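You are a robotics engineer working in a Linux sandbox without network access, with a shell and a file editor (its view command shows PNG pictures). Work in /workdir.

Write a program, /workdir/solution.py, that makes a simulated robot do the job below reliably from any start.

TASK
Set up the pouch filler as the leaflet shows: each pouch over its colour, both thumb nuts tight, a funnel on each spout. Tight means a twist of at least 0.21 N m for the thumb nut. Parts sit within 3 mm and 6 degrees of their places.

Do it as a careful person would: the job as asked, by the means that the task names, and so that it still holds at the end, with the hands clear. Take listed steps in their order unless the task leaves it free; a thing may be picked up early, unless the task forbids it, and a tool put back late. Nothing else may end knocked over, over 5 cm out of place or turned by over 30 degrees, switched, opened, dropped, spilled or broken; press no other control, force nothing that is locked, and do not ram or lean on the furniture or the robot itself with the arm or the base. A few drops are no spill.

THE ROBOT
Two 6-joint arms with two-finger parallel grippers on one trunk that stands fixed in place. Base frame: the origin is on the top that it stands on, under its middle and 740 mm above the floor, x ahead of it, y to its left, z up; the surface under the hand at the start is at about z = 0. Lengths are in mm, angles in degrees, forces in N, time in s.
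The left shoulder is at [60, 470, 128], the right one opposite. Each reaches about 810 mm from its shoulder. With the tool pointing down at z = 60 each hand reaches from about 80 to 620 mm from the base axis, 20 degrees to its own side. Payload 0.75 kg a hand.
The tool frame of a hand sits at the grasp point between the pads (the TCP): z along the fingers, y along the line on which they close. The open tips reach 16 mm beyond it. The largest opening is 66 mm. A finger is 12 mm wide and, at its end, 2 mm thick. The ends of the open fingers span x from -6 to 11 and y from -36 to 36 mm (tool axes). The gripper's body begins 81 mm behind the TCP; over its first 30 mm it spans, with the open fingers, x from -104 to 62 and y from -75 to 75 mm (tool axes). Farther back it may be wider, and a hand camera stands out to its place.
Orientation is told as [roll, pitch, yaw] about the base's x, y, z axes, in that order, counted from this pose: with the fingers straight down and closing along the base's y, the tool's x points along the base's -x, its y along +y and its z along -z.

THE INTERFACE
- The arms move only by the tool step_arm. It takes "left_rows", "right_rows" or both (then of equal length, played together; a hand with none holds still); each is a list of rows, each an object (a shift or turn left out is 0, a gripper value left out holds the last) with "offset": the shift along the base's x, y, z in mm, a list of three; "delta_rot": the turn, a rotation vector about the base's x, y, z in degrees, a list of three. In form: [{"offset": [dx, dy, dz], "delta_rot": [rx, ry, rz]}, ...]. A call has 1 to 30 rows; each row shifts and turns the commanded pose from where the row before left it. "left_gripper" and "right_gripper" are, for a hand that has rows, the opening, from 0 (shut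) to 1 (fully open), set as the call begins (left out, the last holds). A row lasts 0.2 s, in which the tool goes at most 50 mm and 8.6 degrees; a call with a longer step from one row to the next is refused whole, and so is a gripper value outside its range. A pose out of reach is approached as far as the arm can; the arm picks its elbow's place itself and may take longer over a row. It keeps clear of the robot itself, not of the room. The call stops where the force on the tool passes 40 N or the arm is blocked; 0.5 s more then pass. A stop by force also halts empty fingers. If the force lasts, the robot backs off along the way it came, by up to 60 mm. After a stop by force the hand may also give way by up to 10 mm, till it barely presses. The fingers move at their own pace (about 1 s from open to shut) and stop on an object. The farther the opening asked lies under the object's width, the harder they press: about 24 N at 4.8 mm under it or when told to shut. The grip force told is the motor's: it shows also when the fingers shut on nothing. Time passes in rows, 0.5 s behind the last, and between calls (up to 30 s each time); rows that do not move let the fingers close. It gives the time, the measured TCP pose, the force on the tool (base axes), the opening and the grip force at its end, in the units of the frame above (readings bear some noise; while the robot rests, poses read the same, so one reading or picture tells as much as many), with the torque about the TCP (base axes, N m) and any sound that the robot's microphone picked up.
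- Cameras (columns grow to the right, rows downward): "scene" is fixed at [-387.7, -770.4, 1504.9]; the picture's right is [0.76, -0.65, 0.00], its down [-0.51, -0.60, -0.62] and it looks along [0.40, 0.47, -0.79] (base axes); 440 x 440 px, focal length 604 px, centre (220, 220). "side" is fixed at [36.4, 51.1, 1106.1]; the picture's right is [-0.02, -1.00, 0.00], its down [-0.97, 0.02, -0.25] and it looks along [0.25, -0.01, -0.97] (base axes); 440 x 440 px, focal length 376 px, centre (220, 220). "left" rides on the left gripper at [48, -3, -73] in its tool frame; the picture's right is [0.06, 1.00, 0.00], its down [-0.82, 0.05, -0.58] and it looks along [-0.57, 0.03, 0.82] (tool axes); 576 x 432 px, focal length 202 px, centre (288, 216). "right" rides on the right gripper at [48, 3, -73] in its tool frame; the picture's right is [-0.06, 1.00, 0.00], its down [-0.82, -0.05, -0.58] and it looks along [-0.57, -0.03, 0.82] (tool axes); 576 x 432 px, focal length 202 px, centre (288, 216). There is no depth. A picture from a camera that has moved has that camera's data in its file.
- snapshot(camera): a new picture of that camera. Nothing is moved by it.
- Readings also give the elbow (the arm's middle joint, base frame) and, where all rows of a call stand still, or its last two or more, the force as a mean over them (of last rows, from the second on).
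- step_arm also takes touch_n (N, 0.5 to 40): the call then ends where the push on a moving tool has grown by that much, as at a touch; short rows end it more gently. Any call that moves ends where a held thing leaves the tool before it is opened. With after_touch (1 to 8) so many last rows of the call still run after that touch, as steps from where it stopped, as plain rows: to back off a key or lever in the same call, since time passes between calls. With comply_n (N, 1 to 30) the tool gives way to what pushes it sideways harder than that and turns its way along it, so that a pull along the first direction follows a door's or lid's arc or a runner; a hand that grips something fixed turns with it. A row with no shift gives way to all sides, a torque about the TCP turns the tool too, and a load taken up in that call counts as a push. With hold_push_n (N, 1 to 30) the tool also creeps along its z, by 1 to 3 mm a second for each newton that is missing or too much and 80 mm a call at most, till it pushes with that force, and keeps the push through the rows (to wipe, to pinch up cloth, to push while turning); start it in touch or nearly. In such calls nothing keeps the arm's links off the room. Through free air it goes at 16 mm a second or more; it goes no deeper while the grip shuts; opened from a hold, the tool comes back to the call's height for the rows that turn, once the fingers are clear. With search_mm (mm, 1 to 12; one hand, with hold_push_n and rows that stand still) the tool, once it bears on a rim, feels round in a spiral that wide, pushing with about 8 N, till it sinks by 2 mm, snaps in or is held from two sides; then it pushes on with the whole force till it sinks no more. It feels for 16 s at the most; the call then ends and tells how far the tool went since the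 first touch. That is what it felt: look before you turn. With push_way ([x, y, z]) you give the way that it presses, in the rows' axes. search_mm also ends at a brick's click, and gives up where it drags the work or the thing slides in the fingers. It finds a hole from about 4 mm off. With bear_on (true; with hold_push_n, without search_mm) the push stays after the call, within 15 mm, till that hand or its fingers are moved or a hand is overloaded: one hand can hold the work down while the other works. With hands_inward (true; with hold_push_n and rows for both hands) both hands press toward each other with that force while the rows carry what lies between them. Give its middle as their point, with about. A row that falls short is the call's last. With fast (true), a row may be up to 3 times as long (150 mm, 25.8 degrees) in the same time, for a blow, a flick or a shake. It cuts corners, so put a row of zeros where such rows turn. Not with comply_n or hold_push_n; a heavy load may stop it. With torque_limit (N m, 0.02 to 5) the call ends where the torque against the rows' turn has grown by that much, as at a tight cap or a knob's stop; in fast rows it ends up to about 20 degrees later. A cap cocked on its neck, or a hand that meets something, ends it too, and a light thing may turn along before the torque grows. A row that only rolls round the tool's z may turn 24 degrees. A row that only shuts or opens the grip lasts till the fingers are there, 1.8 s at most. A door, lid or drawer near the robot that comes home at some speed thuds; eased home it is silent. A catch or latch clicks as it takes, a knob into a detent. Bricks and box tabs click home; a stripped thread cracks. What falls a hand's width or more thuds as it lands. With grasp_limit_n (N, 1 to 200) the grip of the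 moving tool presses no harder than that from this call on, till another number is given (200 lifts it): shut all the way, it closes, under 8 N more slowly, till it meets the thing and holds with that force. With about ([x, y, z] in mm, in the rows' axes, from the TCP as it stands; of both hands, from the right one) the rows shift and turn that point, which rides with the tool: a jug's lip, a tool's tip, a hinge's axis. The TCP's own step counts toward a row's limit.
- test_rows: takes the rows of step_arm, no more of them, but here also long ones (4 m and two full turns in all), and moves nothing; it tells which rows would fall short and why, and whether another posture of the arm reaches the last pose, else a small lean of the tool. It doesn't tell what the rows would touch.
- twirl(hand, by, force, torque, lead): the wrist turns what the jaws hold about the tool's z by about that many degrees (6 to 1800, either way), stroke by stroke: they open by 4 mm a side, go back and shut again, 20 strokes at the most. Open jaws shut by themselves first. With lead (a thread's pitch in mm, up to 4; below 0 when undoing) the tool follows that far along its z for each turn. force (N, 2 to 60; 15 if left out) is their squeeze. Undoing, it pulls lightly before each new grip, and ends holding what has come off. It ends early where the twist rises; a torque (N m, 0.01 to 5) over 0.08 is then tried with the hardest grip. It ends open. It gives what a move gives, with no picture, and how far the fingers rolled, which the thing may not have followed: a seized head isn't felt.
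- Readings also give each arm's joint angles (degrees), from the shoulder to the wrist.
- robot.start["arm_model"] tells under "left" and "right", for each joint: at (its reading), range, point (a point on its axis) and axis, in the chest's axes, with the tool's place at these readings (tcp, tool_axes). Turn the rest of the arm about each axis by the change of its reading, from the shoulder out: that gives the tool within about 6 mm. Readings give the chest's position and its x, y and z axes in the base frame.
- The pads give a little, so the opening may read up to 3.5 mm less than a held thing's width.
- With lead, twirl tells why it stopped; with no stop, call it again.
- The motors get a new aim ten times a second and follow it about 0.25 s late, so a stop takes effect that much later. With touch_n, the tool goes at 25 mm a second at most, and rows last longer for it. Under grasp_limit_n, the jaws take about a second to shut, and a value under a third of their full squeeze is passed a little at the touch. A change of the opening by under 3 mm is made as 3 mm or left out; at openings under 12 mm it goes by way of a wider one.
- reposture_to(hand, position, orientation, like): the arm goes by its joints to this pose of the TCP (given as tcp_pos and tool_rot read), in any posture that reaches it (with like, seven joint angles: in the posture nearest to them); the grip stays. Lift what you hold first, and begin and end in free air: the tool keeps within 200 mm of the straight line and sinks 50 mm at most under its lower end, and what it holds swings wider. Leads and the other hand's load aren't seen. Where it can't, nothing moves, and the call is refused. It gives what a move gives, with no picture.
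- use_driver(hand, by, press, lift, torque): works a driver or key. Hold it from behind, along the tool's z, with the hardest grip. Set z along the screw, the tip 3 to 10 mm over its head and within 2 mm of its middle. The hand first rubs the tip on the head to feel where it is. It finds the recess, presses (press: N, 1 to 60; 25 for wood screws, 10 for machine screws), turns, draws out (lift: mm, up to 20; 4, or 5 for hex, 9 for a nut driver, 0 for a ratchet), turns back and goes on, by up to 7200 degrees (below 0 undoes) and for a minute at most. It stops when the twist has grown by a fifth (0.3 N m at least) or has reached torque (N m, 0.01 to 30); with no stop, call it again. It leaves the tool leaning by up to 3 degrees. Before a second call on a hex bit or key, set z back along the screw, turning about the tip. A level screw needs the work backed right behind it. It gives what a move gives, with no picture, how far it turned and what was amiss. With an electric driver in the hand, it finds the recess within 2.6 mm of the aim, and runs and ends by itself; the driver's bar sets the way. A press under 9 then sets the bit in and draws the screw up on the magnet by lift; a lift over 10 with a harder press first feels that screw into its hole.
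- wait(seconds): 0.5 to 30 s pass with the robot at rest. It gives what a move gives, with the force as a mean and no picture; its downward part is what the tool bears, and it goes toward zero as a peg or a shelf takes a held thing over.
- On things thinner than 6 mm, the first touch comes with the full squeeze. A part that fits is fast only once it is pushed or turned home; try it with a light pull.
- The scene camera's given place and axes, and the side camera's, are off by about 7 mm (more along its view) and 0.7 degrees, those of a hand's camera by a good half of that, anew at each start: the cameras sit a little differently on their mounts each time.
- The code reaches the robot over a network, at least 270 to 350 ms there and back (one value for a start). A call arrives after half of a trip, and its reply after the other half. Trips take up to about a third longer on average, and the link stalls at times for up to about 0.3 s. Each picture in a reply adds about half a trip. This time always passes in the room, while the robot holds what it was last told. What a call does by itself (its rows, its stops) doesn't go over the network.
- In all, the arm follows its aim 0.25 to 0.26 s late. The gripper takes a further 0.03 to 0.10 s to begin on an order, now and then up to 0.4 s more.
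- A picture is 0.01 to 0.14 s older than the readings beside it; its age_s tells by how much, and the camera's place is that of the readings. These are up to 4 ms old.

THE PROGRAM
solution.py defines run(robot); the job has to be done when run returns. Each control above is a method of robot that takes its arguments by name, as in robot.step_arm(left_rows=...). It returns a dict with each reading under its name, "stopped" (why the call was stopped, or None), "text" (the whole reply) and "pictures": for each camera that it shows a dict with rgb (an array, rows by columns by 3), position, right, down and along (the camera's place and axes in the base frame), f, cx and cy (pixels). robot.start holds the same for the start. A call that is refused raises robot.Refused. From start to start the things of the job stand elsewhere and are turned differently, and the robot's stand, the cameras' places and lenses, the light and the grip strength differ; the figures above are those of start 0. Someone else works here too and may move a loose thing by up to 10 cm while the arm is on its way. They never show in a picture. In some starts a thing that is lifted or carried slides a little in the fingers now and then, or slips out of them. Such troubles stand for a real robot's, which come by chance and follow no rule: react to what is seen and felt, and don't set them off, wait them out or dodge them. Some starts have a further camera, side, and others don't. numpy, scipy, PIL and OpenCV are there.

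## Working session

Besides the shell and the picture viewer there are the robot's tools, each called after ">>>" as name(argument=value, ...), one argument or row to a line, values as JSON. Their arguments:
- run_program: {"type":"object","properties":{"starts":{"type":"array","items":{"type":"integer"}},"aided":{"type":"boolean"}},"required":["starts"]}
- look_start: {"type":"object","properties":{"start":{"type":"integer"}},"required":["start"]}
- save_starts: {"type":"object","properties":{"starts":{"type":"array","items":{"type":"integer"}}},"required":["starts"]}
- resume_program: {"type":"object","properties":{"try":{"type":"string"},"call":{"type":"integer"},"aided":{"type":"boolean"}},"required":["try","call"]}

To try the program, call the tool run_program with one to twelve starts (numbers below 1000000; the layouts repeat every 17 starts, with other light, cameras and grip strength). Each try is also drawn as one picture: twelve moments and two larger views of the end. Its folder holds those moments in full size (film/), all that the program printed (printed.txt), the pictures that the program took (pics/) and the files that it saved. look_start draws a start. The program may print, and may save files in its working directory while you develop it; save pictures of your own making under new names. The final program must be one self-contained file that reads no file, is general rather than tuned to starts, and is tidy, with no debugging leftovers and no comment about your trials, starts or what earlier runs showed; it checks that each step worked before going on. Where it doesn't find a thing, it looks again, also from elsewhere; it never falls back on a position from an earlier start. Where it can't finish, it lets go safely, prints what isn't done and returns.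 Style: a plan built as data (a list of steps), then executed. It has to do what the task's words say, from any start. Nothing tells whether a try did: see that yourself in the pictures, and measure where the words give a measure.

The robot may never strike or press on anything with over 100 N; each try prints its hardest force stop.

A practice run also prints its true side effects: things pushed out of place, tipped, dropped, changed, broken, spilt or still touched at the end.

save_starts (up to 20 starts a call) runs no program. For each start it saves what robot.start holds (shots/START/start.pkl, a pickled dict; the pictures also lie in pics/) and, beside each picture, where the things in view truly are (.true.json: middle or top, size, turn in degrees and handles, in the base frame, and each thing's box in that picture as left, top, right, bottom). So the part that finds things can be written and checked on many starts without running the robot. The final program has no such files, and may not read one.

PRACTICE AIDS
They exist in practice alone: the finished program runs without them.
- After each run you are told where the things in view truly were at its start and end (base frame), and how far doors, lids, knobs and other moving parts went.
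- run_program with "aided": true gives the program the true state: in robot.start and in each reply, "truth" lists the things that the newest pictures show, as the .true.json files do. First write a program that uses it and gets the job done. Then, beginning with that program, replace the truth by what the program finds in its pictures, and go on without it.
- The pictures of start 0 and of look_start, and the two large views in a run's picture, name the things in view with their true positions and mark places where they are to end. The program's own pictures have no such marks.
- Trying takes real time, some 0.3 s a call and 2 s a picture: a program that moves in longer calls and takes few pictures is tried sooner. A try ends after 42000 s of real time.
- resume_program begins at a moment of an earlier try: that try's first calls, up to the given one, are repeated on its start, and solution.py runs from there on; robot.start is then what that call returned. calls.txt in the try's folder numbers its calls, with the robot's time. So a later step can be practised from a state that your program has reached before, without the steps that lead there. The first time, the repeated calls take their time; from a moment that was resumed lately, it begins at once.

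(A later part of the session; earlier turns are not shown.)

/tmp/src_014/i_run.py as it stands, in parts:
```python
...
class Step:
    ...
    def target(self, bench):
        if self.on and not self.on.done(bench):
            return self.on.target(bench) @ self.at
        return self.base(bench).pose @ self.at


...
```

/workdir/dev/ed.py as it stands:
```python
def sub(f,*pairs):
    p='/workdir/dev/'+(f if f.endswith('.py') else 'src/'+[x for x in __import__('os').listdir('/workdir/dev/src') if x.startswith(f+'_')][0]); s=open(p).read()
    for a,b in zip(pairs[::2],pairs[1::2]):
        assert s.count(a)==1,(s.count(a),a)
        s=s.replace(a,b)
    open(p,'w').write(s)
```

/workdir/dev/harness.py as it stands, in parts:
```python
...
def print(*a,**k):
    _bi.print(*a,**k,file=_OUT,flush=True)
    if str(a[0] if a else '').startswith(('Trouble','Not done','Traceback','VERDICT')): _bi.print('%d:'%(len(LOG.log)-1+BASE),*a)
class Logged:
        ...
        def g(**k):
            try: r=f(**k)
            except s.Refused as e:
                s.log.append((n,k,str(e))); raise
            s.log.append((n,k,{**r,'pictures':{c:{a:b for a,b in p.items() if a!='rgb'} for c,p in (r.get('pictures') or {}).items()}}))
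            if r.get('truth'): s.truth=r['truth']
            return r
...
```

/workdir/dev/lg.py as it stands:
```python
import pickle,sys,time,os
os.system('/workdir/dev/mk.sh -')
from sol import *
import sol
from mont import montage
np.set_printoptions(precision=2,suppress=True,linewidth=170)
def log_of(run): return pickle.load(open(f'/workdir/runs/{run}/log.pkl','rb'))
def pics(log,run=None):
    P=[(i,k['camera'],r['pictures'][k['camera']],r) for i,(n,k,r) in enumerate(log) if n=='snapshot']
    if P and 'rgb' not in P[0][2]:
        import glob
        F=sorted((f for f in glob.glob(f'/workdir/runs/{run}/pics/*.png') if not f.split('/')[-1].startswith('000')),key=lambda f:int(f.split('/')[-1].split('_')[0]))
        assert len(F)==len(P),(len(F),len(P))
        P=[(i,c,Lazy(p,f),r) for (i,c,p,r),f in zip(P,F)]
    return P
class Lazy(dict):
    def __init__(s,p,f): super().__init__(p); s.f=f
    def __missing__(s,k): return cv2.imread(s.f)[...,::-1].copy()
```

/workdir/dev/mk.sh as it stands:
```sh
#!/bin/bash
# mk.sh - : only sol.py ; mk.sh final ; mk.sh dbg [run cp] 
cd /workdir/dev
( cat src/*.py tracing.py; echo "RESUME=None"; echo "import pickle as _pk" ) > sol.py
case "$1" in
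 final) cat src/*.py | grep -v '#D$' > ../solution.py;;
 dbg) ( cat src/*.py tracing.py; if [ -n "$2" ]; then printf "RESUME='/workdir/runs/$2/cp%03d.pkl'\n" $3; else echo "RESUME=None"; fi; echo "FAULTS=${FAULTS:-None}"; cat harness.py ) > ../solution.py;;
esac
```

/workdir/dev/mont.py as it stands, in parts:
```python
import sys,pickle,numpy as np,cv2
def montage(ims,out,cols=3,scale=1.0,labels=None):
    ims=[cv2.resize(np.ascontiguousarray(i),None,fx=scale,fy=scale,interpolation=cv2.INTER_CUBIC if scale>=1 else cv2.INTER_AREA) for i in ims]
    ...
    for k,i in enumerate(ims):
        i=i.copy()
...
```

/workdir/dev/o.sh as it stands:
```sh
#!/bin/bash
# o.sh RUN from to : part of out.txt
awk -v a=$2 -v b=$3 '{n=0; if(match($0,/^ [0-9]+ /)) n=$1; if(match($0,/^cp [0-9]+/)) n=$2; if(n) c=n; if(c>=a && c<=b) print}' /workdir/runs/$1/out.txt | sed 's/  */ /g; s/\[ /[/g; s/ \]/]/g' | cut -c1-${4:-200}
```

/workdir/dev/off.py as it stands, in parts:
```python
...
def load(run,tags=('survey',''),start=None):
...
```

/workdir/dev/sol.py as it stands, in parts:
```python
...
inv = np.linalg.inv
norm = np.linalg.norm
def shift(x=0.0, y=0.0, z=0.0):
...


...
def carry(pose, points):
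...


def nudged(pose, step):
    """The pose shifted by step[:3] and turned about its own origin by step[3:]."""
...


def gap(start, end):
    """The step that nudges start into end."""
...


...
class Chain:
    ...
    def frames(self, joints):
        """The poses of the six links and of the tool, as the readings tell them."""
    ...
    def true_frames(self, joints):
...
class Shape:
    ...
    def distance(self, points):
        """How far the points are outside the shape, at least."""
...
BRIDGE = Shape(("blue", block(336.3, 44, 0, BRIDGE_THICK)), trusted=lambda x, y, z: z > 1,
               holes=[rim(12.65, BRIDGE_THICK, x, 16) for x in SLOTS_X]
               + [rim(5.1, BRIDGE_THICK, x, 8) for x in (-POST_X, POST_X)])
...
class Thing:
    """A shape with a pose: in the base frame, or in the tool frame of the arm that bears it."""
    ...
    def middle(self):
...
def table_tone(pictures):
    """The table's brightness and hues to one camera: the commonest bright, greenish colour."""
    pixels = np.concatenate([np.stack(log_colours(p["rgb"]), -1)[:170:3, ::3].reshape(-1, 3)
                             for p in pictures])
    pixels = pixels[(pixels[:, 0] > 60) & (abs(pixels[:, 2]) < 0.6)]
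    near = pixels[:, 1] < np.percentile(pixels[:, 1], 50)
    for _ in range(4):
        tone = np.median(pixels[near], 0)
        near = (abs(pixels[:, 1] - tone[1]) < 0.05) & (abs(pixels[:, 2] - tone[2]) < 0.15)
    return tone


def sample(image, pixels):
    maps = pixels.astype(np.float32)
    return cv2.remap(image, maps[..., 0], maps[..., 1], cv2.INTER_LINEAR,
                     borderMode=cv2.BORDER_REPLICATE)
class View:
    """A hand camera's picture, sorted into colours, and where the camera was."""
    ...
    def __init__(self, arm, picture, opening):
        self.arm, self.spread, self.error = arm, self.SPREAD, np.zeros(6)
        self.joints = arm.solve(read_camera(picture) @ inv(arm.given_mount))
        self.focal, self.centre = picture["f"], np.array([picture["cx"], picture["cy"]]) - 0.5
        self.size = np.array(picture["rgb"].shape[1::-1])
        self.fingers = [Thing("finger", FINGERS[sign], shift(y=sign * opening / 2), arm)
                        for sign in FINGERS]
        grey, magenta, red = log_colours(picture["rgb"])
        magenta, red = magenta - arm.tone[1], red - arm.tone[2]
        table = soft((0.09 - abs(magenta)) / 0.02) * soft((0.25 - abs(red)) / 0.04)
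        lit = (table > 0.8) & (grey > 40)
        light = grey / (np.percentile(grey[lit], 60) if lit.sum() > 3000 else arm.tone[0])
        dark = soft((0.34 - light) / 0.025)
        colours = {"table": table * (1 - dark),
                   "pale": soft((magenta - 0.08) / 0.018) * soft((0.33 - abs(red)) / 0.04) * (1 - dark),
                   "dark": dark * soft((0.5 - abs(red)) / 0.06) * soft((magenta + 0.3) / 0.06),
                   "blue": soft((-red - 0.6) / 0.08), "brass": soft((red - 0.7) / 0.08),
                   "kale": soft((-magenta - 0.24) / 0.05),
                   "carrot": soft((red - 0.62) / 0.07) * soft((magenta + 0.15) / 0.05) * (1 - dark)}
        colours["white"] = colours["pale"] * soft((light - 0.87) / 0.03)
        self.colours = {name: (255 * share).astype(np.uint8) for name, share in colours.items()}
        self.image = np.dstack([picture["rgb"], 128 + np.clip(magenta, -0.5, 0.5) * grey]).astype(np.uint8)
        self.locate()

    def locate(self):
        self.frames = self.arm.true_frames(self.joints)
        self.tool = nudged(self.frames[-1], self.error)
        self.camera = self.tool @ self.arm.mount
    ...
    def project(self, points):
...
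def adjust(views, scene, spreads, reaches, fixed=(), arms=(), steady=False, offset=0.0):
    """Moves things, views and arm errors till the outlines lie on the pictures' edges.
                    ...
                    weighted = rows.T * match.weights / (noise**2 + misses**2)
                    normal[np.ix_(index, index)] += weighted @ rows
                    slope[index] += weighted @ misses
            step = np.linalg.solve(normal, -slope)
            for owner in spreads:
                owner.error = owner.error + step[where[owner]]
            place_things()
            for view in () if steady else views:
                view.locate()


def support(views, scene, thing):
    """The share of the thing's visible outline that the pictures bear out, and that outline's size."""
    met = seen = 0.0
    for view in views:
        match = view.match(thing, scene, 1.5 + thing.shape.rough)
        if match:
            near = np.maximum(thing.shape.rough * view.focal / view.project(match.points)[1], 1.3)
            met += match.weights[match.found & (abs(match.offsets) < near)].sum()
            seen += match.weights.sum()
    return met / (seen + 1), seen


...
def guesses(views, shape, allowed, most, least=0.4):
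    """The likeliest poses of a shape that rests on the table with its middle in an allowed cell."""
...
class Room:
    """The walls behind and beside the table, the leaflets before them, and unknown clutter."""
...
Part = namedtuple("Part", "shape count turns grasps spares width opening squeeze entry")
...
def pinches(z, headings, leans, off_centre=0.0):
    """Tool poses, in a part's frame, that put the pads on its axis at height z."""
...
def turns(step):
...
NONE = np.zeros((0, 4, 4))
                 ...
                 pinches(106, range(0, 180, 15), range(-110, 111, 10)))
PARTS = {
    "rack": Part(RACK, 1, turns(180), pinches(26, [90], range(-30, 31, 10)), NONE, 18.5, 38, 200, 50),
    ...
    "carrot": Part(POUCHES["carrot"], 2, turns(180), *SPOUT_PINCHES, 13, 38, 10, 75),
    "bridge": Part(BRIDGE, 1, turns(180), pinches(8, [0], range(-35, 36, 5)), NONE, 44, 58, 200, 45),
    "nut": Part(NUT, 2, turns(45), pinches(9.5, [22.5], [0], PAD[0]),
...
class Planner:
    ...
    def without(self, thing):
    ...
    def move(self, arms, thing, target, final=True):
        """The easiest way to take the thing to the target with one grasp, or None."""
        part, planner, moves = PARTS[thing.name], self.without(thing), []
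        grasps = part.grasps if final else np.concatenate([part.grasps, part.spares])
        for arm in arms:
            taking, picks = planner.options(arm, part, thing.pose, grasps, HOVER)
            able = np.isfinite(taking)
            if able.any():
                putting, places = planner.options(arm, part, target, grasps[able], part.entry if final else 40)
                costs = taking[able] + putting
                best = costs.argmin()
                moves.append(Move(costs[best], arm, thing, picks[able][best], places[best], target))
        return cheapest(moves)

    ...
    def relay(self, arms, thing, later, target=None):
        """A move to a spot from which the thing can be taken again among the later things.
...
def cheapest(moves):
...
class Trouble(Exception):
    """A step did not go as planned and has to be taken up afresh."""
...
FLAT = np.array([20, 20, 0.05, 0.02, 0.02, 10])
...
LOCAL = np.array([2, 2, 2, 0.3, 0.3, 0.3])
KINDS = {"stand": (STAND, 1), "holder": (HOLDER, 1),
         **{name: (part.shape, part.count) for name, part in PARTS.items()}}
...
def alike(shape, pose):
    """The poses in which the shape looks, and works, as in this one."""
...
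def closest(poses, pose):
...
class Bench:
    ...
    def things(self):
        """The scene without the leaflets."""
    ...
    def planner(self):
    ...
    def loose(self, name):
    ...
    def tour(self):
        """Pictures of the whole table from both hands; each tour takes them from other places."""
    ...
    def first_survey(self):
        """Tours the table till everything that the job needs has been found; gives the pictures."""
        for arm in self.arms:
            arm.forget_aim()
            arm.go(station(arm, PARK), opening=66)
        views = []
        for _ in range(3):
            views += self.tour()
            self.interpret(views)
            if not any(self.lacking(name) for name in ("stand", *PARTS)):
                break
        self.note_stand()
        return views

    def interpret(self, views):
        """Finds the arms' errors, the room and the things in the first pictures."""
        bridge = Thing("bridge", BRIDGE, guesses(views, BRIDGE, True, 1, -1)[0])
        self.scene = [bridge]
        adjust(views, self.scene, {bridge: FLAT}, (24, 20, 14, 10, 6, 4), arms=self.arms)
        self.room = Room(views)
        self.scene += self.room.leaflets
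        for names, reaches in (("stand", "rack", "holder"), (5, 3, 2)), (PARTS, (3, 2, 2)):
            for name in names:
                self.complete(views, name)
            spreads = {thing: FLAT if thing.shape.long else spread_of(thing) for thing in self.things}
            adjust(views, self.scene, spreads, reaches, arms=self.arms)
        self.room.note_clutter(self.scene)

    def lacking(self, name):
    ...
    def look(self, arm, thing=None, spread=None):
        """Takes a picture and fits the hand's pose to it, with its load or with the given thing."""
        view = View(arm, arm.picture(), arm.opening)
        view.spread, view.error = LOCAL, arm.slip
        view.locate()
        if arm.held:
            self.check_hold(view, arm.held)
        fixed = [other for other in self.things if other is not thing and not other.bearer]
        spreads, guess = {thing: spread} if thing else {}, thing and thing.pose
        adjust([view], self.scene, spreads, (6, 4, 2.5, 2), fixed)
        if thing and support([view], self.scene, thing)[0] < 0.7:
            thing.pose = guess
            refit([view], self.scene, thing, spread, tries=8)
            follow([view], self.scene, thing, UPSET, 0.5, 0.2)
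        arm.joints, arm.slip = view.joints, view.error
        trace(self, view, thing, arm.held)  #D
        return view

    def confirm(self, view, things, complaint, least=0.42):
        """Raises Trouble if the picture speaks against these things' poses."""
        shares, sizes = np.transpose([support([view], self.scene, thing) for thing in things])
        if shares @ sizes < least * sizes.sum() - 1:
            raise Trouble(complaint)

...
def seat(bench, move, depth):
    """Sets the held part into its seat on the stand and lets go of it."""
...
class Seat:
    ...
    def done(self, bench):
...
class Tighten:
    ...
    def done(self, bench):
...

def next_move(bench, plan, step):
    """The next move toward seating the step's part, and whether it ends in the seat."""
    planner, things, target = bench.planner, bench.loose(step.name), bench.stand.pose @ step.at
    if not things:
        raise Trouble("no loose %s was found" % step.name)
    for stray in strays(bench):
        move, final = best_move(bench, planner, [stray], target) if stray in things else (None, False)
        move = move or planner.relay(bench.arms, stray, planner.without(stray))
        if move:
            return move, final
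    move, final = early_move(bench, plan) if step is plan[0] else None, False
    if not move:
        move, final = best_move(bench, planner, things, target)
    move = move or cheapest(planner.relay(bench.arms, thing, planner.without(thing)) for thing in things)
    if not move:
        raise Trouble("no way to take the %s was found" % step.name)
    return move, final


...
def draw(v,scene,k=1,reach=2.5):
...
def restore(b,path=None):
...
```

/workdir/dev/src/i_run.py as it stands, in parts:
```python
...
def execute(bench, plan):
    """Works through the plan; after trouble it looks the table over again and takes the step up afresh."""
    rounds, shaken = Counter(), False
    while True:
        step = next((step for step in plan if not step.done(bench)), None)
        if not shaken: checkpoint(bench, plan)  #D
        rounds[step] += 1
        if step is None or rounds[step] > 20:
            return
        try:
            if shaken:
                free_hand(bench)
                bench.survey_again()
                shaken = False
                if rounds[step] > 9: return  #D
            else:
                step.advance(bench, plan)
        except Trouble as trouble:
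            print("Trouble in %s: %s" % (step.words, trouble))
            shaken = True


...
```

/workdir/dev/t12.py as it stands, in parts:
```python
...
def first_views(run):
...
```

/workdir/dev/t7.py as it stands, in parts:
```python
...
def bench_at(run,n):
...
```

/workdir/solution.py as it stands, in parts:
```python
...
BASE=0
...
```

```bash
cd /workdir/dev; ./o.sh 020_start36 395 500 200 | head -14; ./o.sh 020_start38 533 625 150 | head; grep -h "missed\|follow.*\[" ../runs/020_start3[45689]/out.txt ../runs/020_start4*/out.txt | cut -c1-100; python - <<'E'
from lg import *
import glob
L=log_of('020_start36')
prev=None
for i,(n,k,r) in enumerate(L):
    if isinstance(r,dict):
        for t in r.get('truth') or []:
            if 'bridge' in t['name'] and (prev is None or abs(t['tilt']-prev)>20): print(i,t); prev=t['tilt']
for f in sorted(glob.glob('/workdir/runs/0[12][089]*/log.pkl')):
    L=pickle.load(open(f,'rb')); g=None
    for i,(n,k,r) in enumerate(L):
        if not isinstance(r,dict): continue
        h='left' if 'left_rows' in k else 'right'
        if 'grasp_limit_n' in k: g=(np.array(r[h+'_tcp_pos']),r['time'],r[h+'_gripper_width'])
        if r.get('stopped') and 'left the tool' in r['stopped']: print(f[14:25],i,'w%.0f'%g[2],(r[h+'_tcp_pos']-g[0]).round(),'%.0fs'%(r['time']-g[1]))
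E
```

```text
cp 395 STEP kale right 0.3 [227. -331.] [363. 18.] lean 20>20 tilt 0>0
 399 approach kale s0.90/82 e[-2.3 1.1 -0.3] y-0.3 t0.0/0 slip [-0.2 1. -0.3 -0.2 -0. -0.2]
 401 approach kale s0.94/92 e[-1.8 0.9 -0.6] y0.1 t0.0/0 slip [0.4 0.9 -0.7 -0.2 0.1 -0.2]
 403 approach kale s0.93/95 e[-1.6 0.9 -0.9] y-0.0 t0.0/0 slip [0.5 0.8 -0.6 -0.2 0. -0.2]
 gripped 11.5 [1. -0.3 -1.4] 9.0
 410 pick kale s0.27/83 e[-2.7 0.6 -0.8] y0.1 t0.2/0 slip [-0.1 0.3 -1.8 0. -0.2 -0.1]
 414 seat stand s0.03/32 e[0. 0. -1.4] y-0.8 t0.1/0 kale s0.06/82 e[-0.8 -2.7 1.1] y-3.0 t1.0/3 slip [-0.5 -0.7 -0.3 0.1 0.1 -0.2]
Trouble in seating the kale at +28 mm along the stand: the stand is no longer where it was seen
 420 put_down kale s0.01/68 e[-1.8 -0.6 0.8] y-3.0 t0.3/3 slip [0.3 0.3 -0.6 -0. -0. -0.]
 430 put_down kale s0.87/79 e[-0.1 0.7 -1.3] y0.6 t0.0/0 slip [0.3 0.4 -0.6 -0. 0. -0.]
scene sta[364 -9] hol[456 290] kal[222 50] car[446 -235] car[404 -326] nut[213 -51] nut[102 15] fun[488 152] fun[373 195]T71 fun[416 423] fun[163 193] bri[216 -185] gauge [-5.3 -2.3]
cp 481 STEP kale left 0.2 [222. 51.] [364. 18.] lean 10>10 tilt 0>0
 485 approach kale s0.87/72 e[-0.8 0.2 -0.6] y0.0 t0.0/0 slip [-0. -0.9 -0.3 0.2 0.1 -0.1]
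 487 approach kale s0.87/81 e[-0.5 0.4 -1.] y-0.1 t0.0/0 slip [-0. -0.6 -0.5 0.2 0. 0.]
 534 measure bridge s0.97/33 e[-1. -0. 0.5] y0.2 t0.1/0 nut s0.93/27 e[-1.9 0.1 1.8] y0.0 t0.1/0 slip [0.2 0. 0.4 -0.1 0. -0.]
 result [-0.4 0.1 1.6 -0.1 -0.1 15.6]
cp 535 STEP nut right 2.0 [440. -305.] [354. -156.] lean 0>0 tilt 0>0
 follow nut 0.00>0.00 kept
 539 approach nut s0.00/26 e[-52.5 44.1 -0.3] y0.0 t0.0/0 slip [0.5 0. 0.1 0. -0. -0.1]
Trouble in seating the nut at -150 mm along the stand: the nut is no longer where it was seen
 survey nut [440. -305. 10.] 0.00/101
scene sta[354 -5] hol[449 320] fun[325 234] fun[408 278] fun[588 273] fun[478 198] nut[493 -349] gauge [-3.3 -0.4]
cp 604 STEP nut right 2.0 [492. -349.] [354. -155.] lean 3>0 tilt 3>0
 607 approach nut s0.88/26 e[-1.5 0.7 0.4] y0.0 t0.9/0 slip [0.2 0. -0.5 0. -0. 0.]
   follow nut 0.12>0.92 [ 0.2  0.1 -6.4  0.  -3.9  0.6]
   follow rack 0.63>0.84 [-0.6  0.  -2.1  0.2 -0.4 -0.2]
  missed 5.4 [-1.2  1.4  3.3]
   follow nut 0.62>0.76 [ 0.5  0.1 -1.   0.7 -4.3  0.2]
   follow bridge 0.75>0.89 [ 0.  -0.8  2.3 -0.5  8.4  3.9]
   follow funnel 0.51>0.86 [ 0.3  0.1  1.7  0.4  0.3 -1.2]
   follow nut 0.00>0.93 [-2.  -0.  -0.2  0.1  0.4  0.3]
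   follow nut 0.76>0.94 [-0.8  0.  -0.6 -0.1 -0.4 -1. ]
   follow funnel 0.43>0.71 [-1.5  0.1 -0.2  0.6 -0.   4. ]
   follow funnel 0.19>0.48 [-0.3  0.  -6.2 -0.8  1.1  0.6]
   follow funnel 0.29>0.96 [-2.6 -0.1  1.3  0.3  0.3  0.7]
   follow funnel 0.50>0.94 [ 0.8  0.  -4.4 -0.8  0.5  0.8]
   follow funnel 0.68>0.94 [ 0.2 -0.1 -2.8 -0.3 -0.6 -2.1]
cp 1110    follow kale 0.47>0.80 [-2.4 -0.8 -0.2 -0.8 -0.2 -0.6]
   follow bridge 0.20>0.97 [-1.4  0.1 -4.9  0.3  1.1 -0.1]
   follow rack 0.00>0.83 [ 1.3  0.  -0.7 -0.  -1.2 -0. ]
   follow bridge 0.79>0.92 [-1.5 -1.3  4.1  1.1 16.   4.9]
   follow nut 0.41>0.93 [-2.1  0.   0.8 -0.   0.4 -0.4]
   follow funnel 0.69>0.84 [ 0.8  0.1 -1.8  0.2 -0.7 -0.2]
   follow funnel 0.77>0.89 [-1.2  0.3  2.1 -1.   1.3  3.1]
   follow funnel 0.68>0.97 [-1.1  0.  -0.3  0.1  0.6 -6.8]
   follow funnel 0.34>0.59 [-0.1 -0.2  1.3  0.7 -1.2  3.5]
   follow funnel 0.30>0.94 [ 0.   0.  -1.7  0.6  0.6 -0.6]
   follow funnel 0.52>0.64 [-1.5  0.1  1.2 -0.2  1.   6.1]
   follow nut 0.47>0.94 [ 1.2  0.1 -2.5  0.2  2.8 -0. ]
   follow rack 0.62>0.87 [ 0.9 -0.   0.1 -0.1 -0.3  0.1]
   follow bridge 0.77>0.94 [ 1.4 -0.4  1.8 -0.4  4.3  1.5]
   follow funnel 0.60>0.77 [-1.6  0.1  0.9  0.1  0.5  7.7]
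   follow funnel 0.66>0.96 [ 0.1 -0.   1.2 -0.1 -0.2  0. ]
   follow funnel 0.56>0.86 [-1.4  0.   2.  -0.3  0.7 -3.6]
   follow rack 0.00>0.84 [ 3.6 -0.   0.1  0.8 -0.2 -0.7]
   follow bridge 0.75>0.93 [ 1.2 -0.  -0.1  0.6 -1.   0. ]
   follow funnel 0.47>0.67 [ 0.1  0.1  0.5  0.6 -0.4  4.7]
   follow funnel 0.53>0.96 [ 0.2 -0.   1.6 -0.4 -0.5  1.8]
   follow nut 0.40>0.93 [ 1.7  0.  -0.6 -0.1  1.  -0. ]
   follow funnel 0.38>0.85 [ 1.4 -0.   0.9  0.2 -0.3  0.9]
   follow funnel 0.38>0.92 [ 1.8 -0.1  0.4 -0.5 -0.1  0.3]
   follow nut 0.59>0.94 [-0.7  0.1 -1.1  0.1  0.4 -0.3]
   follow funnel 0.26>0.86 [ 0.2 -0.  -3.5  0.2  0.1 -3.6]
   follow funnel 0.68>0.98 [-1.2  0.2 -0.3 -0.3  0.2  1.2]
0 {'name': 'blue bridge', 'centre': [256.0, -24.0, 5.0], 'size': [336.0, 44.0, 10.0], 'yaw': -92.0, 'tilt': 0, 'foot_top_z': [0.0, 10.0]}
170 {'name': 'blue bridge', 'centre': [223.0, -184.0, 5.0], 'size': [336.0, 44.0, 10.0], 'yaw': -50.0, 'tilt': 180, 'foot_top_z': [0.0, 10.0]}
018_start0/ 476 w13 [-2. -3. 75.] 9s
018_start3/ 277 w13 [ 56. 273.  52.] 25s
019_start19 656 w44 [-1.  0. 56.] 6s
019_start19 752 w44 [ 95. 153. 185.] 11s
019_start22 105 w28 [-342. -218.  128.] 13s
019_start22 859 w43 [-1. -2. 15.] 4s
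019_start27 300 w13 [-60. 393.  82.] 17s
020_start34 191 w17 [  2.  -8. 209.] 10s
020_start34 276 w17 [  68. -348.   60.] 16s
020_start34 606 w44 [102.  46. 187.] 13s
020_start36 71 w43 [-0. -0. 57.] 6s
020_start36 170 w43 [ -48. -152.  202.] 17s
020_start38 815 w51 [  2.  -4. 149.] 9s
020_start39 327 w13 [-15. -15. 109.] 8s
```

```bash
cd /workdir/dev; python - <<'E'
import glob,cv2
from mont import montage
F=sorted(glob.glob('/workdir/runs/020_start36/t*.jpg'),key=lambda f:int(f.split('/t')[-1].split('_')[0]))
N=[int(f.split('/t')[-1].split('_')[0]) for f in F]; print(N[:45])
pick=[64,161]+[n for n in N if 250<n<275][:3]+[414]
G=[f for f,n in zip(F,N) if n in pick]
montage([cv2.imread(f)[...,::-1] for f in G],'/workdir/v/a.png',3,.55,[f.split('/')[-1] for f in G])
E
```

```text
[58, 61, 64, 155, 158, 161, 168, 279, 281, 284, 293, 296, 306, 313, 315, 318, 325, 334, 336, 350, 357, 360, 363, 372, 377, 380, 394, 399, 401, 403, 410, 414, 420, 430, 485, 487, 490, 498, 503, 506, 524, 529, 532, 535, 544]
```

View /workdir/v/a.png

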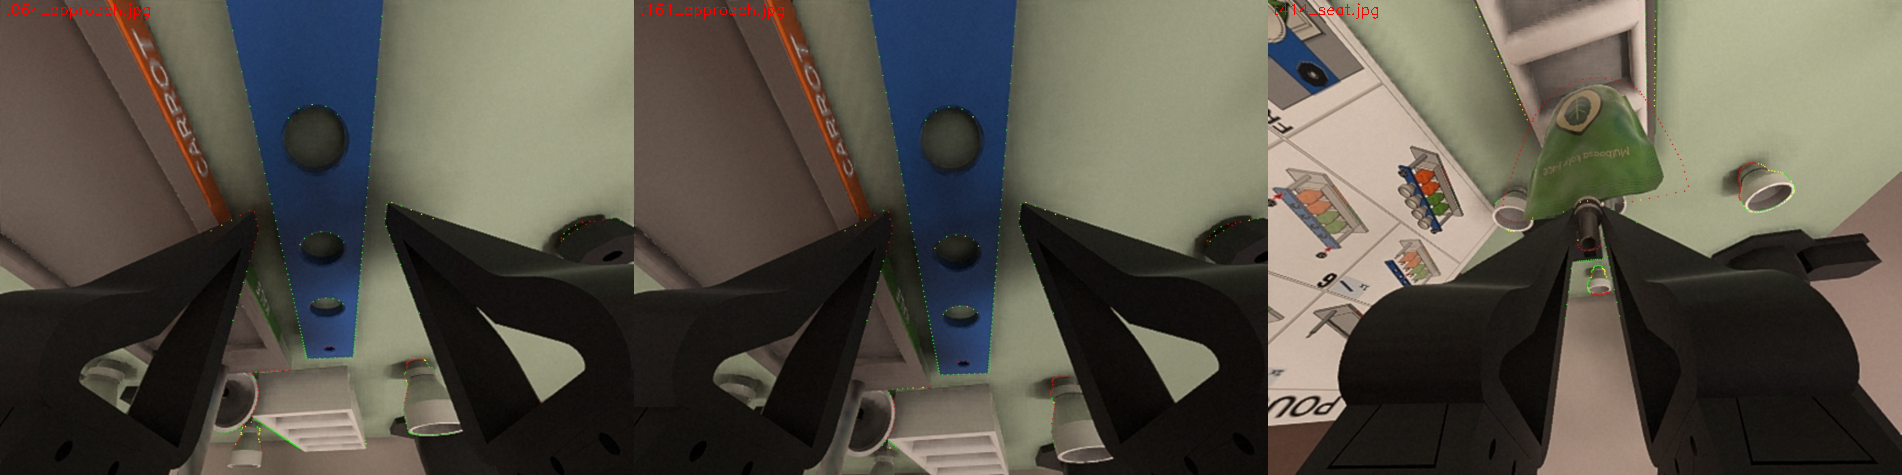

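```bash
cd /workdir/dev; cat > t14.py <<'E'
from t7 import *
run='020_start36'; b,L=bench_at(run,410); a=b.arms[1]
i,c,p,r=[x for x in pics(L,run) if x[0]==414][0]; print(p['age_s'] if 'age_s' in p else p.keys())
k=[t for t in b.loose('kale') if t.pose[1,3]<-300][0]; b.scene.remove(k)
for sp in LOCAL,LOCAL*2:
  for reaches in (6,4,2.5,2),(9,6,4,2.5,2):
    v=View(a,p,11.3); v.spread=sp; v.error=np.array([-.1,.3,-1.8,0,-.2,-.1]); v.locate()
    adjust([v],b.scene,{},reaches,b.things)
    print(v.error,[(t.name,*np.round(support([v],b.scene,t),2).tolist()) for t in b.things if support([v],b.scene,t)[1]>2])
cv2.imwrite('/workdir/v/b.png',draw(v,b.scene,3)[:800,400:1500,::-1])
for j in range(410,416):
    print(j,L[j][0],L[j][2]['time'],L[j][2].get('right_tcp_pos'))
E
python t14.py; grep -n "STEP bridge" -A3 ../runs/020_start36/out.txt | cut -c1-80
```

```text
0.107
[-0.71 -0.29 -0.34  0.04  0.05 -0.15] [('stand', 0.08, 26.79), ('rack', 0.64, 45.62), ('holder', 0.83, 5.05), ('funnel', 0.42, 15.44), ('funnel', 0.04, 8.57), ('funnel', 0.49, 13.14), ('funnel', 0.57, 30.3), ('kale', 0.05, 32.67)]
[-0.72 -0.2  -0.34  0.05  0.04 -0.14] [('stand', 0.12, 26.8), ('rack', 0.64, 45.63), ('holder', 0.83, 5.05), ('funnel', 0.39, 15.9), ('funnel', 0.04, 8.57), ('funnel', 0.49, 13.14), ('funnel', 0.57, 30.31), ('kale', 0.05, 32.68)]
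[-0.91 -0.3  -0.36  0.04 -0.02 -0.15] [('stand', 0.12, 26.79), ('rack', 0.64, 45.62), ('holder', 0.83, 5.05), ('funnel', 0.36, 15.89), ('funnel', 0.03, 8.57), ('funnel', 0.49, 13.14), ('funnel', 0.56, 30.32), ('kale', 0.05, 32.67)]
[-0.84 -0.23 -0.36  0.04  0.   -0.15] [('stand', 0.12, 26.8), ('rack', 0.64, 45.62), ('holder', 0.83, 5.05), ('funnel', 0.39, 15.9), ('funnel', 0.04, 8.57), ('funnel', 0.49, 13.14), ('funnel', 0.57, 30.32), ('kale', 0.05, 32.67)]
106:cp 644 STEP bridge right 0.5 [ 216. -185.] [364.  -9.] lean 15>15 tilt 0>0
107- 649 approach  bridge s0.96/100 e[-2.7  2.1  0.1] y-0.1 t0.0/180 slip [ 0.1 
108- 651 approach  bridge s0.92/99 e[-2.9  1.2  0.1] y-0.1 t0.0/180 slip [ 0.   
109- 654 approach  bridge s0.94/98 e[-3.1  1.1  0.1] y-0.1 t0.0/180 slip [ 0.   Traceback (most recent call last):
  File "/workdir/dev/t14.py", line 12, in <module>
    print(j,L[j][0],L[j][2]['time'],L[j][2].get('right_tcp_pos'))
                    ~~~~~~~^^^^^^^^
KeyError: 'time'
```

View /workdir/v/b.png

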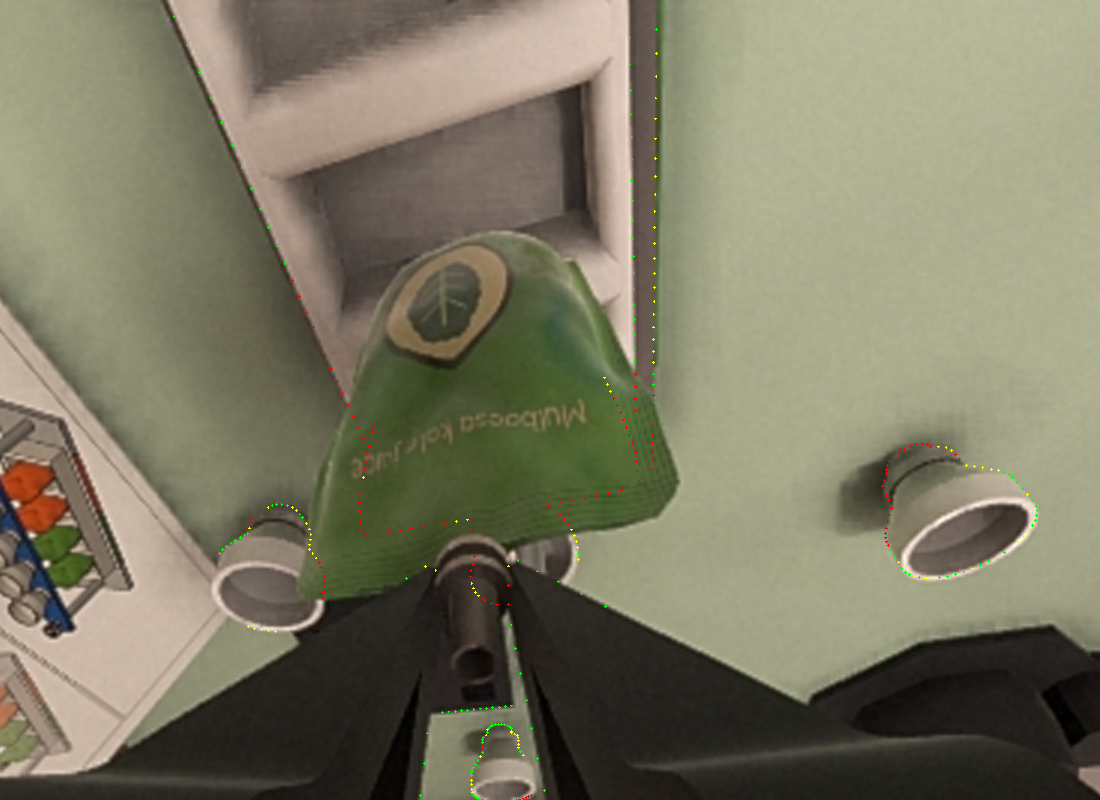

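```bash
cd /workdir/dev; grep -h -B2 -A4 "follow bridge.*\( 16\. \| 8\.4 \)" ../runs/020*/out.txt | sed 's/  */ /g; s/\[ /[/g; s/slip.*//' | cut -c1-170; grep -h -A1 "follow funnel.*\[" ../runs/020*/out.txt | grep -o "funnel s[^s]*" | sed 's/  */ /g; s/\[ /[/g; s/funnel //; s/y0.0 //' | tr '\n' ';'; echo; grep -h "twists" ../runs/020*/out.txt | sed 's/  */ /g'; grep -h "over \[" ../runs/020*/out.txt | grep -c search;  grep -h "over \[" ../runs/020*/out.txt | grep search | sed 's/  */ /g; s/\[ /[/g' | cut -c1-170
```

```text
 follow bridge 0.79>0.89 kept
 364 pick bridge s0.79/80 e[-0.9 1.9 1.4] y0.1 t0.6/1 
 follow bridge 0.75>0.89 [0. -0.8 2.3 -0.5 8.4 3.9]
 371 seat stand s0.00/0 e[0. 0. -1.6] y0.3 t0.1/0 bridge s0.90/81 e[-0.5 -0.3 -0.1] y0.6 t1.3/1 
 373 seat stand s0.00/0 e[0. 0. -1.6] y0.3 t0.1/0 bridge s0.90/81 e[-1.1 0.4 0.7] y0.1 t0.2/0 
 over [-0. 0.9 25.9] z4 [0.4 0.8 6.4] press [1.1 0.2 0.3] end [1.1 0.2 0.3 -0.5 -0.8 0.2]
 387 measure kale s0.76/26 e[-2. 0.7 -1.2] y-0.6 t0.1/0 bridge s0.96/88 e[-1.5 -0.3 -0.5] y0.6 t1.3/0 
--
 386 approach bridge s0.95/95 e[-2.1 -1.7 0. ] y-0.0 t0.0/0 
 gripped 43.4 [0.7 1.6 -0.2] 31.6
 follow bridge 0.79>0.92 [-1.5 -1.3 4.1 1.1 16. 4.9]
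 394 pick bridge s0.92/84 e[-2.1 -1.2 0.1] y0.3 t0.1/0 
 402 seat stand s0.00/0 e[0. 0. -0.6] y0.2 t0.1/0 bridge s0.91/84 e[-1.2 -0.5 0.7] y0.4 t0.5/0 
 404 seat carrot s0.70/2 e[-0.9 -0.4 -1. ] y0.3 t0.1/0 bridge s0.91/84 e[-1.7 0.3 1.1] y-0.1 t0.1/1 
 over [-0.4 -0.2 26.6] z4 [0.3 -0. 2.5] press [-0.1 0.2 0.2] end [-0.1 0.2 0.2 -0.8 -0.6 0. ]
s0.86/33 e[-0.3 -0.9 -1.3] t0.2/1 ;s0.72/59 e[0.7 -0.2 -0.5] t0.6/0 ;s0.50/34 e[-0.6 -1.7 -0.3] t1.0/2 ;s0.97/29 e[0.9 0.4 -0.4] t0.3/0 ;s0.96/22 e[0. -1.7 0.4] t1.3/1 ;s0.95/18 e[1.4 -0.1 0.1] t1.0/2 ;s0.85/36 e[-1.3 -1.4 -0.6] t2.1/1 ;s0.91/41 e[-0.8 1.3 1.5] t1.6/1 ;s0.98/41 e[-0.8 1.5 0.8] t0.8/0 ;s0.59/21 e[-2.2 -0.6 1.3] t60.7/60 ;s0.95/57 e[-0.5 0.4 -2.3] t71.8/72 ;s0.65/31 e[-0.7 2. 0.6] t9.9/1 ;s0.77/52 e[-1.3 -2.4 -0.2] t0.4/0 ;s0.96/47 e[-0.4 0.5 1.1] t0.0/0 ;s0.87/36 e[-1.4 0.8 -0.5] t0.8/0 ;s0.68/56 e[3.5 4.4 -0.2] t0.3/0 ;s0.97/28 e[1.8 -0.7 -0.2] t0.8/0 ;s0.85/60 e[-0.9 -2. -0.1] t0.2/0 ;s0.92/25 e[-1.1 1.5 -0.7] t1.3/1 ;s0.84/30 e[-0.9 0.4 2.8] t0.8/0 ;s0.98/51 e[3.5 -2.9 -0.6] t0.7/0 ;
 twists [0. 0.21 0.32 0.28] idle 0.03 0.0
 twists [0. 0.26 0.29 0.32] idle 0.04 0.0
 twists [0. 0.21 0.26 0.3 0.32] idle 0.04 0.0
 twists [0. 0.25 0.3 0.3 0.35] idle 0.03 0.0
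 twists [0. 0.23 0.27 0.31 0.32] idle 0.03 0.0
 twists [0. 0.26 0.27 0.32 0.36] idle 0.03 0.0
 twists [0. 0.19 0.24 0.26 0.24 0.32 0.34] idle 0.04 0.1999999999999993
 twists [0. 0.22 0.27 0.29 0.32] idle 0.04 0.0
 twists [0. 0.22 0.38 0.46] idle 0.04 0.0
 twists [0. 0.23 0.3 0.39] idle 0.05 0.09999999999999787
 twists [0. 0.21 0.33 0.33] idle 0.01 0.0
 twists [0. 0.24 0.26 0.29 0.38] idle 0.04 0.0
 twists [0. 0.21 0.24 0.25 0.32 0.33] idle 0.03 0.0
 twists [0. 0.2 0.32 0.36] idle 0.04 0.0
 twists [0. 0.02 0.01 0.06 0.05 0.06 0.12 0.07 0.08 0.21] idle 0.02 0.0
 twists [0. 0.23 0.34 0.39] idle 0.02 0.0
16
 over [0.3 1.1 9. ] z4 [0.2 -1.3 6. ] press [0.2 -1. 6.1] search [2.2 1.3 0.8] wiggle 0.8 end [2.5 1. 0.8 -0.4 -0.2 0.6]
 over [0.1 -0.3 11.1] z4 [-0. -0.7 5.3] press [-0.4 -1.2 5. ] search [-1.4 -1.8 1.8] wiggle 0.2 end [-1. -1.5 1.7 0.3 -0.3 0.3]
 over [-0.2 0.7 26.3] z13 [0.2 0.1 20.9] press [0.3 0.1 20.8] search [-0.6 -3. -0.9] end [-0.6 -3. -0.9 2.1 -1.2 0.3]
 over [0.2 0.3 9.9] z4 [1.4 0.6 5.7] press [0.8 0.4 5.7] search [-0.3 -4.4 1. ] wiggle 0.2 end [-0.3 -4.5 0.9 1.1 -0.8 0.5]
 over [0.9 0.4 15.6] z4 [0.3 0.5 8.5] press [0.4 0.3 8.6] search [-1.1 -4.5 0. ] end [-1.1 -4.5 0. 2.8 -0.8 0. ]
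 over [-0.6 0. 10.9] z4 [-0.7 0.2 6.9] press [0.5 -1.4 4.9] search [0.2 -1.8 0.5] end [0.2 -1.8 0.5 -1.7 -2.1 0.3]
 over [0.9 -0.4 9.8] z4 [0.9 0.3 6.5] press [0.2 -1.5 4.9] search [0.2 -2.2 1.9] wiggle 0.2 end [0.5 -2. 2. 1. -0.4 0.3]
 over [-0.1 0.3 15.4] z4 [0.9 -0.5 7.4] press [1.2 -0.4 7.4] search [2.9 -1.5 -0.8] end [2.9 -1.5 -0.8 -2. -0.4 -0.1]
 over [2.1 -0.9 24.3] z13 [-0.4 0. 21.1] press [-0.6 0.5 11.4] search [-0.4 0.9 1.6] end [-0.4 0.9 1.6 -1.5 -0.2 -0. ]
 over [-0.8 0.2 9.9] z4 [-1. -0. 4.7] press [-1. 0.2 4.5] search [-2. 1.2 1. ] wiggle 0.1 end [-2. 1.2 1. -0.2 0.3 -0.7]
 over [0.1 -0.8 15.9] z11 [1.9 1.3 16.1] press [1.5 0.6 9.6] search [0.5 -3.2 0.6] end [0.5 -3.2 0.6 2. -1.5 -0.1]
 over [-0. 0.9 16.7] z4 [-0.5 -0.1 6.4] press [-0.7 0.5 3.7] search [-1.7 5.8 0.5] end [-1.7 5.8 0.5 -2.2 -0.4 0.8]
 over [0.4 -0.6 28.2] z13 [-0. 0.4 21.5] press [-0.2 1. 20.6] search [-1.7 1.8 0.7] end [-1.7 1.8 0.7 -1.1 -0.6 0. ]
 over [-0. 0.2 8.5] z4 [1.3 -0. 5.9] press [0.5 0.6 6.1] search [-2.2 1.1 1.2] wiggle 0.8 end [-2.5 0.9 1.2 -0.7 -1. 1.3]
 over [0.6 0.4 9.8] z4 [-0.3 -0.6 5. ] press [-0.3 -0.4 4.9] search [2.7 0.5 -0.5] wiggle 0.2 end [2.7 0.5 -0.4 -0.7 0.3 -1.4]
 over [0.9 -0.9 9.7] z4 [-0.4 0.2 5.3] press [-0.5 -0.8 4.4] search [0.6 -2.4 0.5] wiggle 0.2 end [0.5 -2.7 0.6 1.6 -0.6 -0.2]
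```

```bash
cd /workdir/dev; python - <<'E'
from ed import sub
sub('c',
'''def support(views, scene, thing):
    """The share of the thing's visible outline that the pictures bear out, and that outline's size."""
    met = seen = 0.0
    for view in views:
        match = view.match(thing, scene, 1.5 + thing.shape.rough)
        if match:
            near = np.maximum(thing.shape.rough * view.focal / view.project(match.points)[1], 1.3)
''','''def support(views, scene, thing, pixels=1.3):
    """The share of the thing's visible outline that the pictures bear out, and that outline's size."""
    met = seen = 0.0
    for view in views:
        match = view.match(thing, scene, pixels + 0.2 + thing.shape.rough)
        if match:
            near = np.maximum(thing.shape.rough * view.focal / view.project(match.points)[1], pixels)
''')
sub('e',
'''    "bridge": Part(BRIDGE, 1, turns(180), pinches(8, [0], range(-35, 36, 5)), NONE, 44, 58, 200, 45),''',
'''    "bridge": Part(BRIDGE, 1, turns(180), *BRIDGE_PINCHES, 44, 58, 200, 45),''',
'''PARTS = {''','''BRIDGE_PINCHES = (pinches(8, [0], range(-35, 36, 5)),
                  np.concatenate([shift(x) @ pinches(8, [0], range(-40, 41, 20)) for x in (-35, 35)]))
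PARTS = {''',
'''                costs = taking[able] + putting
''','''                costs = taking[able] + putting + norm(grasps[able, :2, 3], axis=1) / 20
''')
sub('g',
'''        for _ in range(3):
            views += self.tour()
            self.interpret(views)
            if not any(self.lacking(name) for name in ("stand", *PARTS)):
                break
''','''        for _ in range(4):
            views += self.tour()
            if self.calibrate(views):
                self.interpret(views)
            else:
                views, self.scene, self.room = [], [], None
            if not any(self.lacking(name) for name in ("stand", *PARTS)):
                break
''',
'''    def interpret(self, views):
        """Finds the arms' errors, the room and the things in the first pictures."""
        bridge = Thing("bridge", BRIDGE, guesses(views, BRIDGE, True, 1, -1)[0])
        self.scene = [bridge]
        adjust(views, self.scene, {bridge: FLAT}, (24, 20, 14, 10, 6, 4), arms=self.arms)
        self.room = Room(views)
''','''    def calibrate(self, views):
        """Finds the arms' errors from where the bridge seems to lie in each picture; tells whether they fit."""
        for arm in self.arms:
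            arm.error = np.zeros(15)
        for view in views:
            view.locate(np.zeros(6))
        seeming = {view: pose for view in views for pose in guesses([view], BRIDGE, True, 1, 0.3)}
        if not seeming:
            return False
        poses = np.array(list(seeming.values()))
        apart = norm(poses[:, None, :2, 3] - poses[:, :2, 3], axis=-1)
        central = apart.sum(1).argmin()
        bridge = Thing("bridge", BRIDGE, poses[central])
        self.scene = [bridge]
        showing = [view for view, distance in zip(seeming, apart[central]) if distance < 260]
        for view in showing:
            correction = closest(alike(BRIDGE, bridge.pose), seeming[view]) @ inv(seeming[view])
            view.locate(gap(view.tool, correction @ view.tool))
        adjust(showing, self.scene, {bridge: FLAT}, (14, 14, 10), arms=self.arms)
        adjust(views, self.scene, {bridge: FLAT}, (14, 10, 6, 4), arms=self.arms)
        return all(support([view for view in views if view.arm is arm], self.scene, bridge)[0] > 0.7
                   and norm(arm.error[6:9]) < 14 for arm in self.arms)

    def interpret(self, views):
        """Finds the room and the things in the first pictures, and refines the arms' errors by them."""
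        self.room = Room(views)
''',
'''        view.spread, view.error = LOCAL, arm.slip
        view.locate()
''','''        view.spread = LOCAL
        view.locate(arm.slip)
''',
'''        shares, sizes = np.transpose([support([view], self.scene, thing) for thing in things])''',
'''        shares, sizes = np.transpose([support([view], self.scene, thing, 2.5) for thing in things])''')
sub('c',
'''        self.arm, self.spread, self.error = arm, self.SPREAD, np.zeros(6)
''','''        self.arm, self.spread = arm, self.SPREAD
''',
'''        self.locate()

    def locate(self):
        self.frames = self.arm.true_frames(self.joints)
        self.tool = nudged(self.frames[-1], self.error)''','''        self.locate(np.zeros(6))

    def locate(self, error):
        """Puts the hand this far from where the readings and the arm's errors put it."""
        self.error, self.frames = error, self.arm.true_frames(self.joints)
        self.tool = nudged(self.frames[-1], error)''',
'''                view.locate()
''','''                view.locate(view.error)
''')
sub('i',
'''    move = move or cheapest(planner.relay(bench.arms, thing, planner.without(thing)) for thing in things)
    if not move:
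        raise Trouble("no way to take the %s was found" % step.name)
    return move, final
''','''    if move:
        return move, final
    for thing in things + neighbours(bench, things[0]):
        move = planner.relay(bench.arms, thing, planner.without(thing))
        if move:
            return move, False
    raise Trouble("no way to take the %s was found" % step.name)
''',
'''def next_move(bench, plan, step):
    """The next move toward seating the step's part, and whether it ends in the seat."""''',
'''def neighbours(bench, thing):
    """The loose parts that may keep the hand from a thing, the nearest first."""
    others = [other for name in PARTS for other in bench.loose(name) if other is not thing]
    reach = {other: other.shape.distance(carry(inv(other.pose), thing.middle[None]))[0] for other in others}
    return sorted((other for other in others if reach[other] < 130), key=reach.get)


def next_move(bench, plan, step):
    """The next move toward seating the step's part, and whether it ends in the seat."""''')
E
grep -n "locate()" src/*.py t*.py | cut -c1-60
cat > t11.py <<'E'
from t7 import *
from t12 import first_views
b,L=bench_at('020_start34',680)
b2,plan=restore(b,'/workdir/runs/020_start34/cp680.pkl')
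step=next(s for s in plan if not s.done(b)); t0=time.time()
m,f=next_move(b,plan,step); print(m.thing.name,m.cost,m.arm.hand,f,(inv(m.thing.pose)@m.pick)[:3,3].round(),m.target[:3,3].round(2),time.time()-t0)
for run in '020_start37','020_start34','020_start41':
    b,V,T=first_views(run); t0=time.time(); print(b.calibrate(V)); b.interpret(V); print([b.lacking(n) for n in KINDS],[a.error[6:9] for a in b.arms],time.time()-t0)
E
python t11.py
```

```text
t13.py:17:            pose=seen[v]; v.error=gap(v.tool,close
t13.py:30:                    if v.arm is a: v.joints=j+(e-n
t14.py:7:    v=View(a,p,11.3); v.spread=sp; v.error=np.array
bridge 2.8561818882990937 right False [-36.   0.  21.] [120. -84.   0.] 0.8198840618133545
True
[0, 0, 0, 0, 0, 0, 0, 0] [array([-0.14,  3.01, -0.64]), array([ 0.18, -3.13,  1.96])] 14.639270782470703
True
[0, 0, 0, 0, 0, 0, 0, 0] [array([ 1.63,  2.33, -0.07]), array([-1.68, -2.42,  0.65])] 15.629580974578857
True
[0, 0, 0, 0, 0, 0, 0, 0] [array([ 0.47, -2.7 ,  0.02]), array([-0.43,  2.68,  2.01])] 16.461214303970337
```

```bash
cd /workdir/dev; sed -i 's/if rounds\[step\] > 9: return  #D/if rounds[step] > 12: return  #D/' src/i_run.py; python - <<'E'
from ed import sub
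sub('harness.py',"""    if str(a[0] if a else '').startswith(('Trouble','Not done','Traceback','VERDICT')): _bi.print('%d:'%(len(LOG.log)-1+BASE),*a)""",
"""    m=' '.join(map(str,a))
    if m.startswith(('Trouble','Traceback','VERDICT')) or m.startswith('Not done') and not _F.get('said'):
        _F['said']=_F.get('said') or m.startswith('Not done')
        _bi.print('%d:'%(len(LOG.log)-1+BASE),m.replace('Trouble in seating the ','').replace(' mm along the stand','').replace('; the commanded pose is now the measured one',''))""")
E
FAULTS="(0.25,3,1)" ./mk.sh dbg; python -c "import ast;ast.parse(open('/workdir/solution.py').read())"; rm -rf ../runs/00[2-9]* ../runs/01[0-7]*
```

```text
(no output)
```

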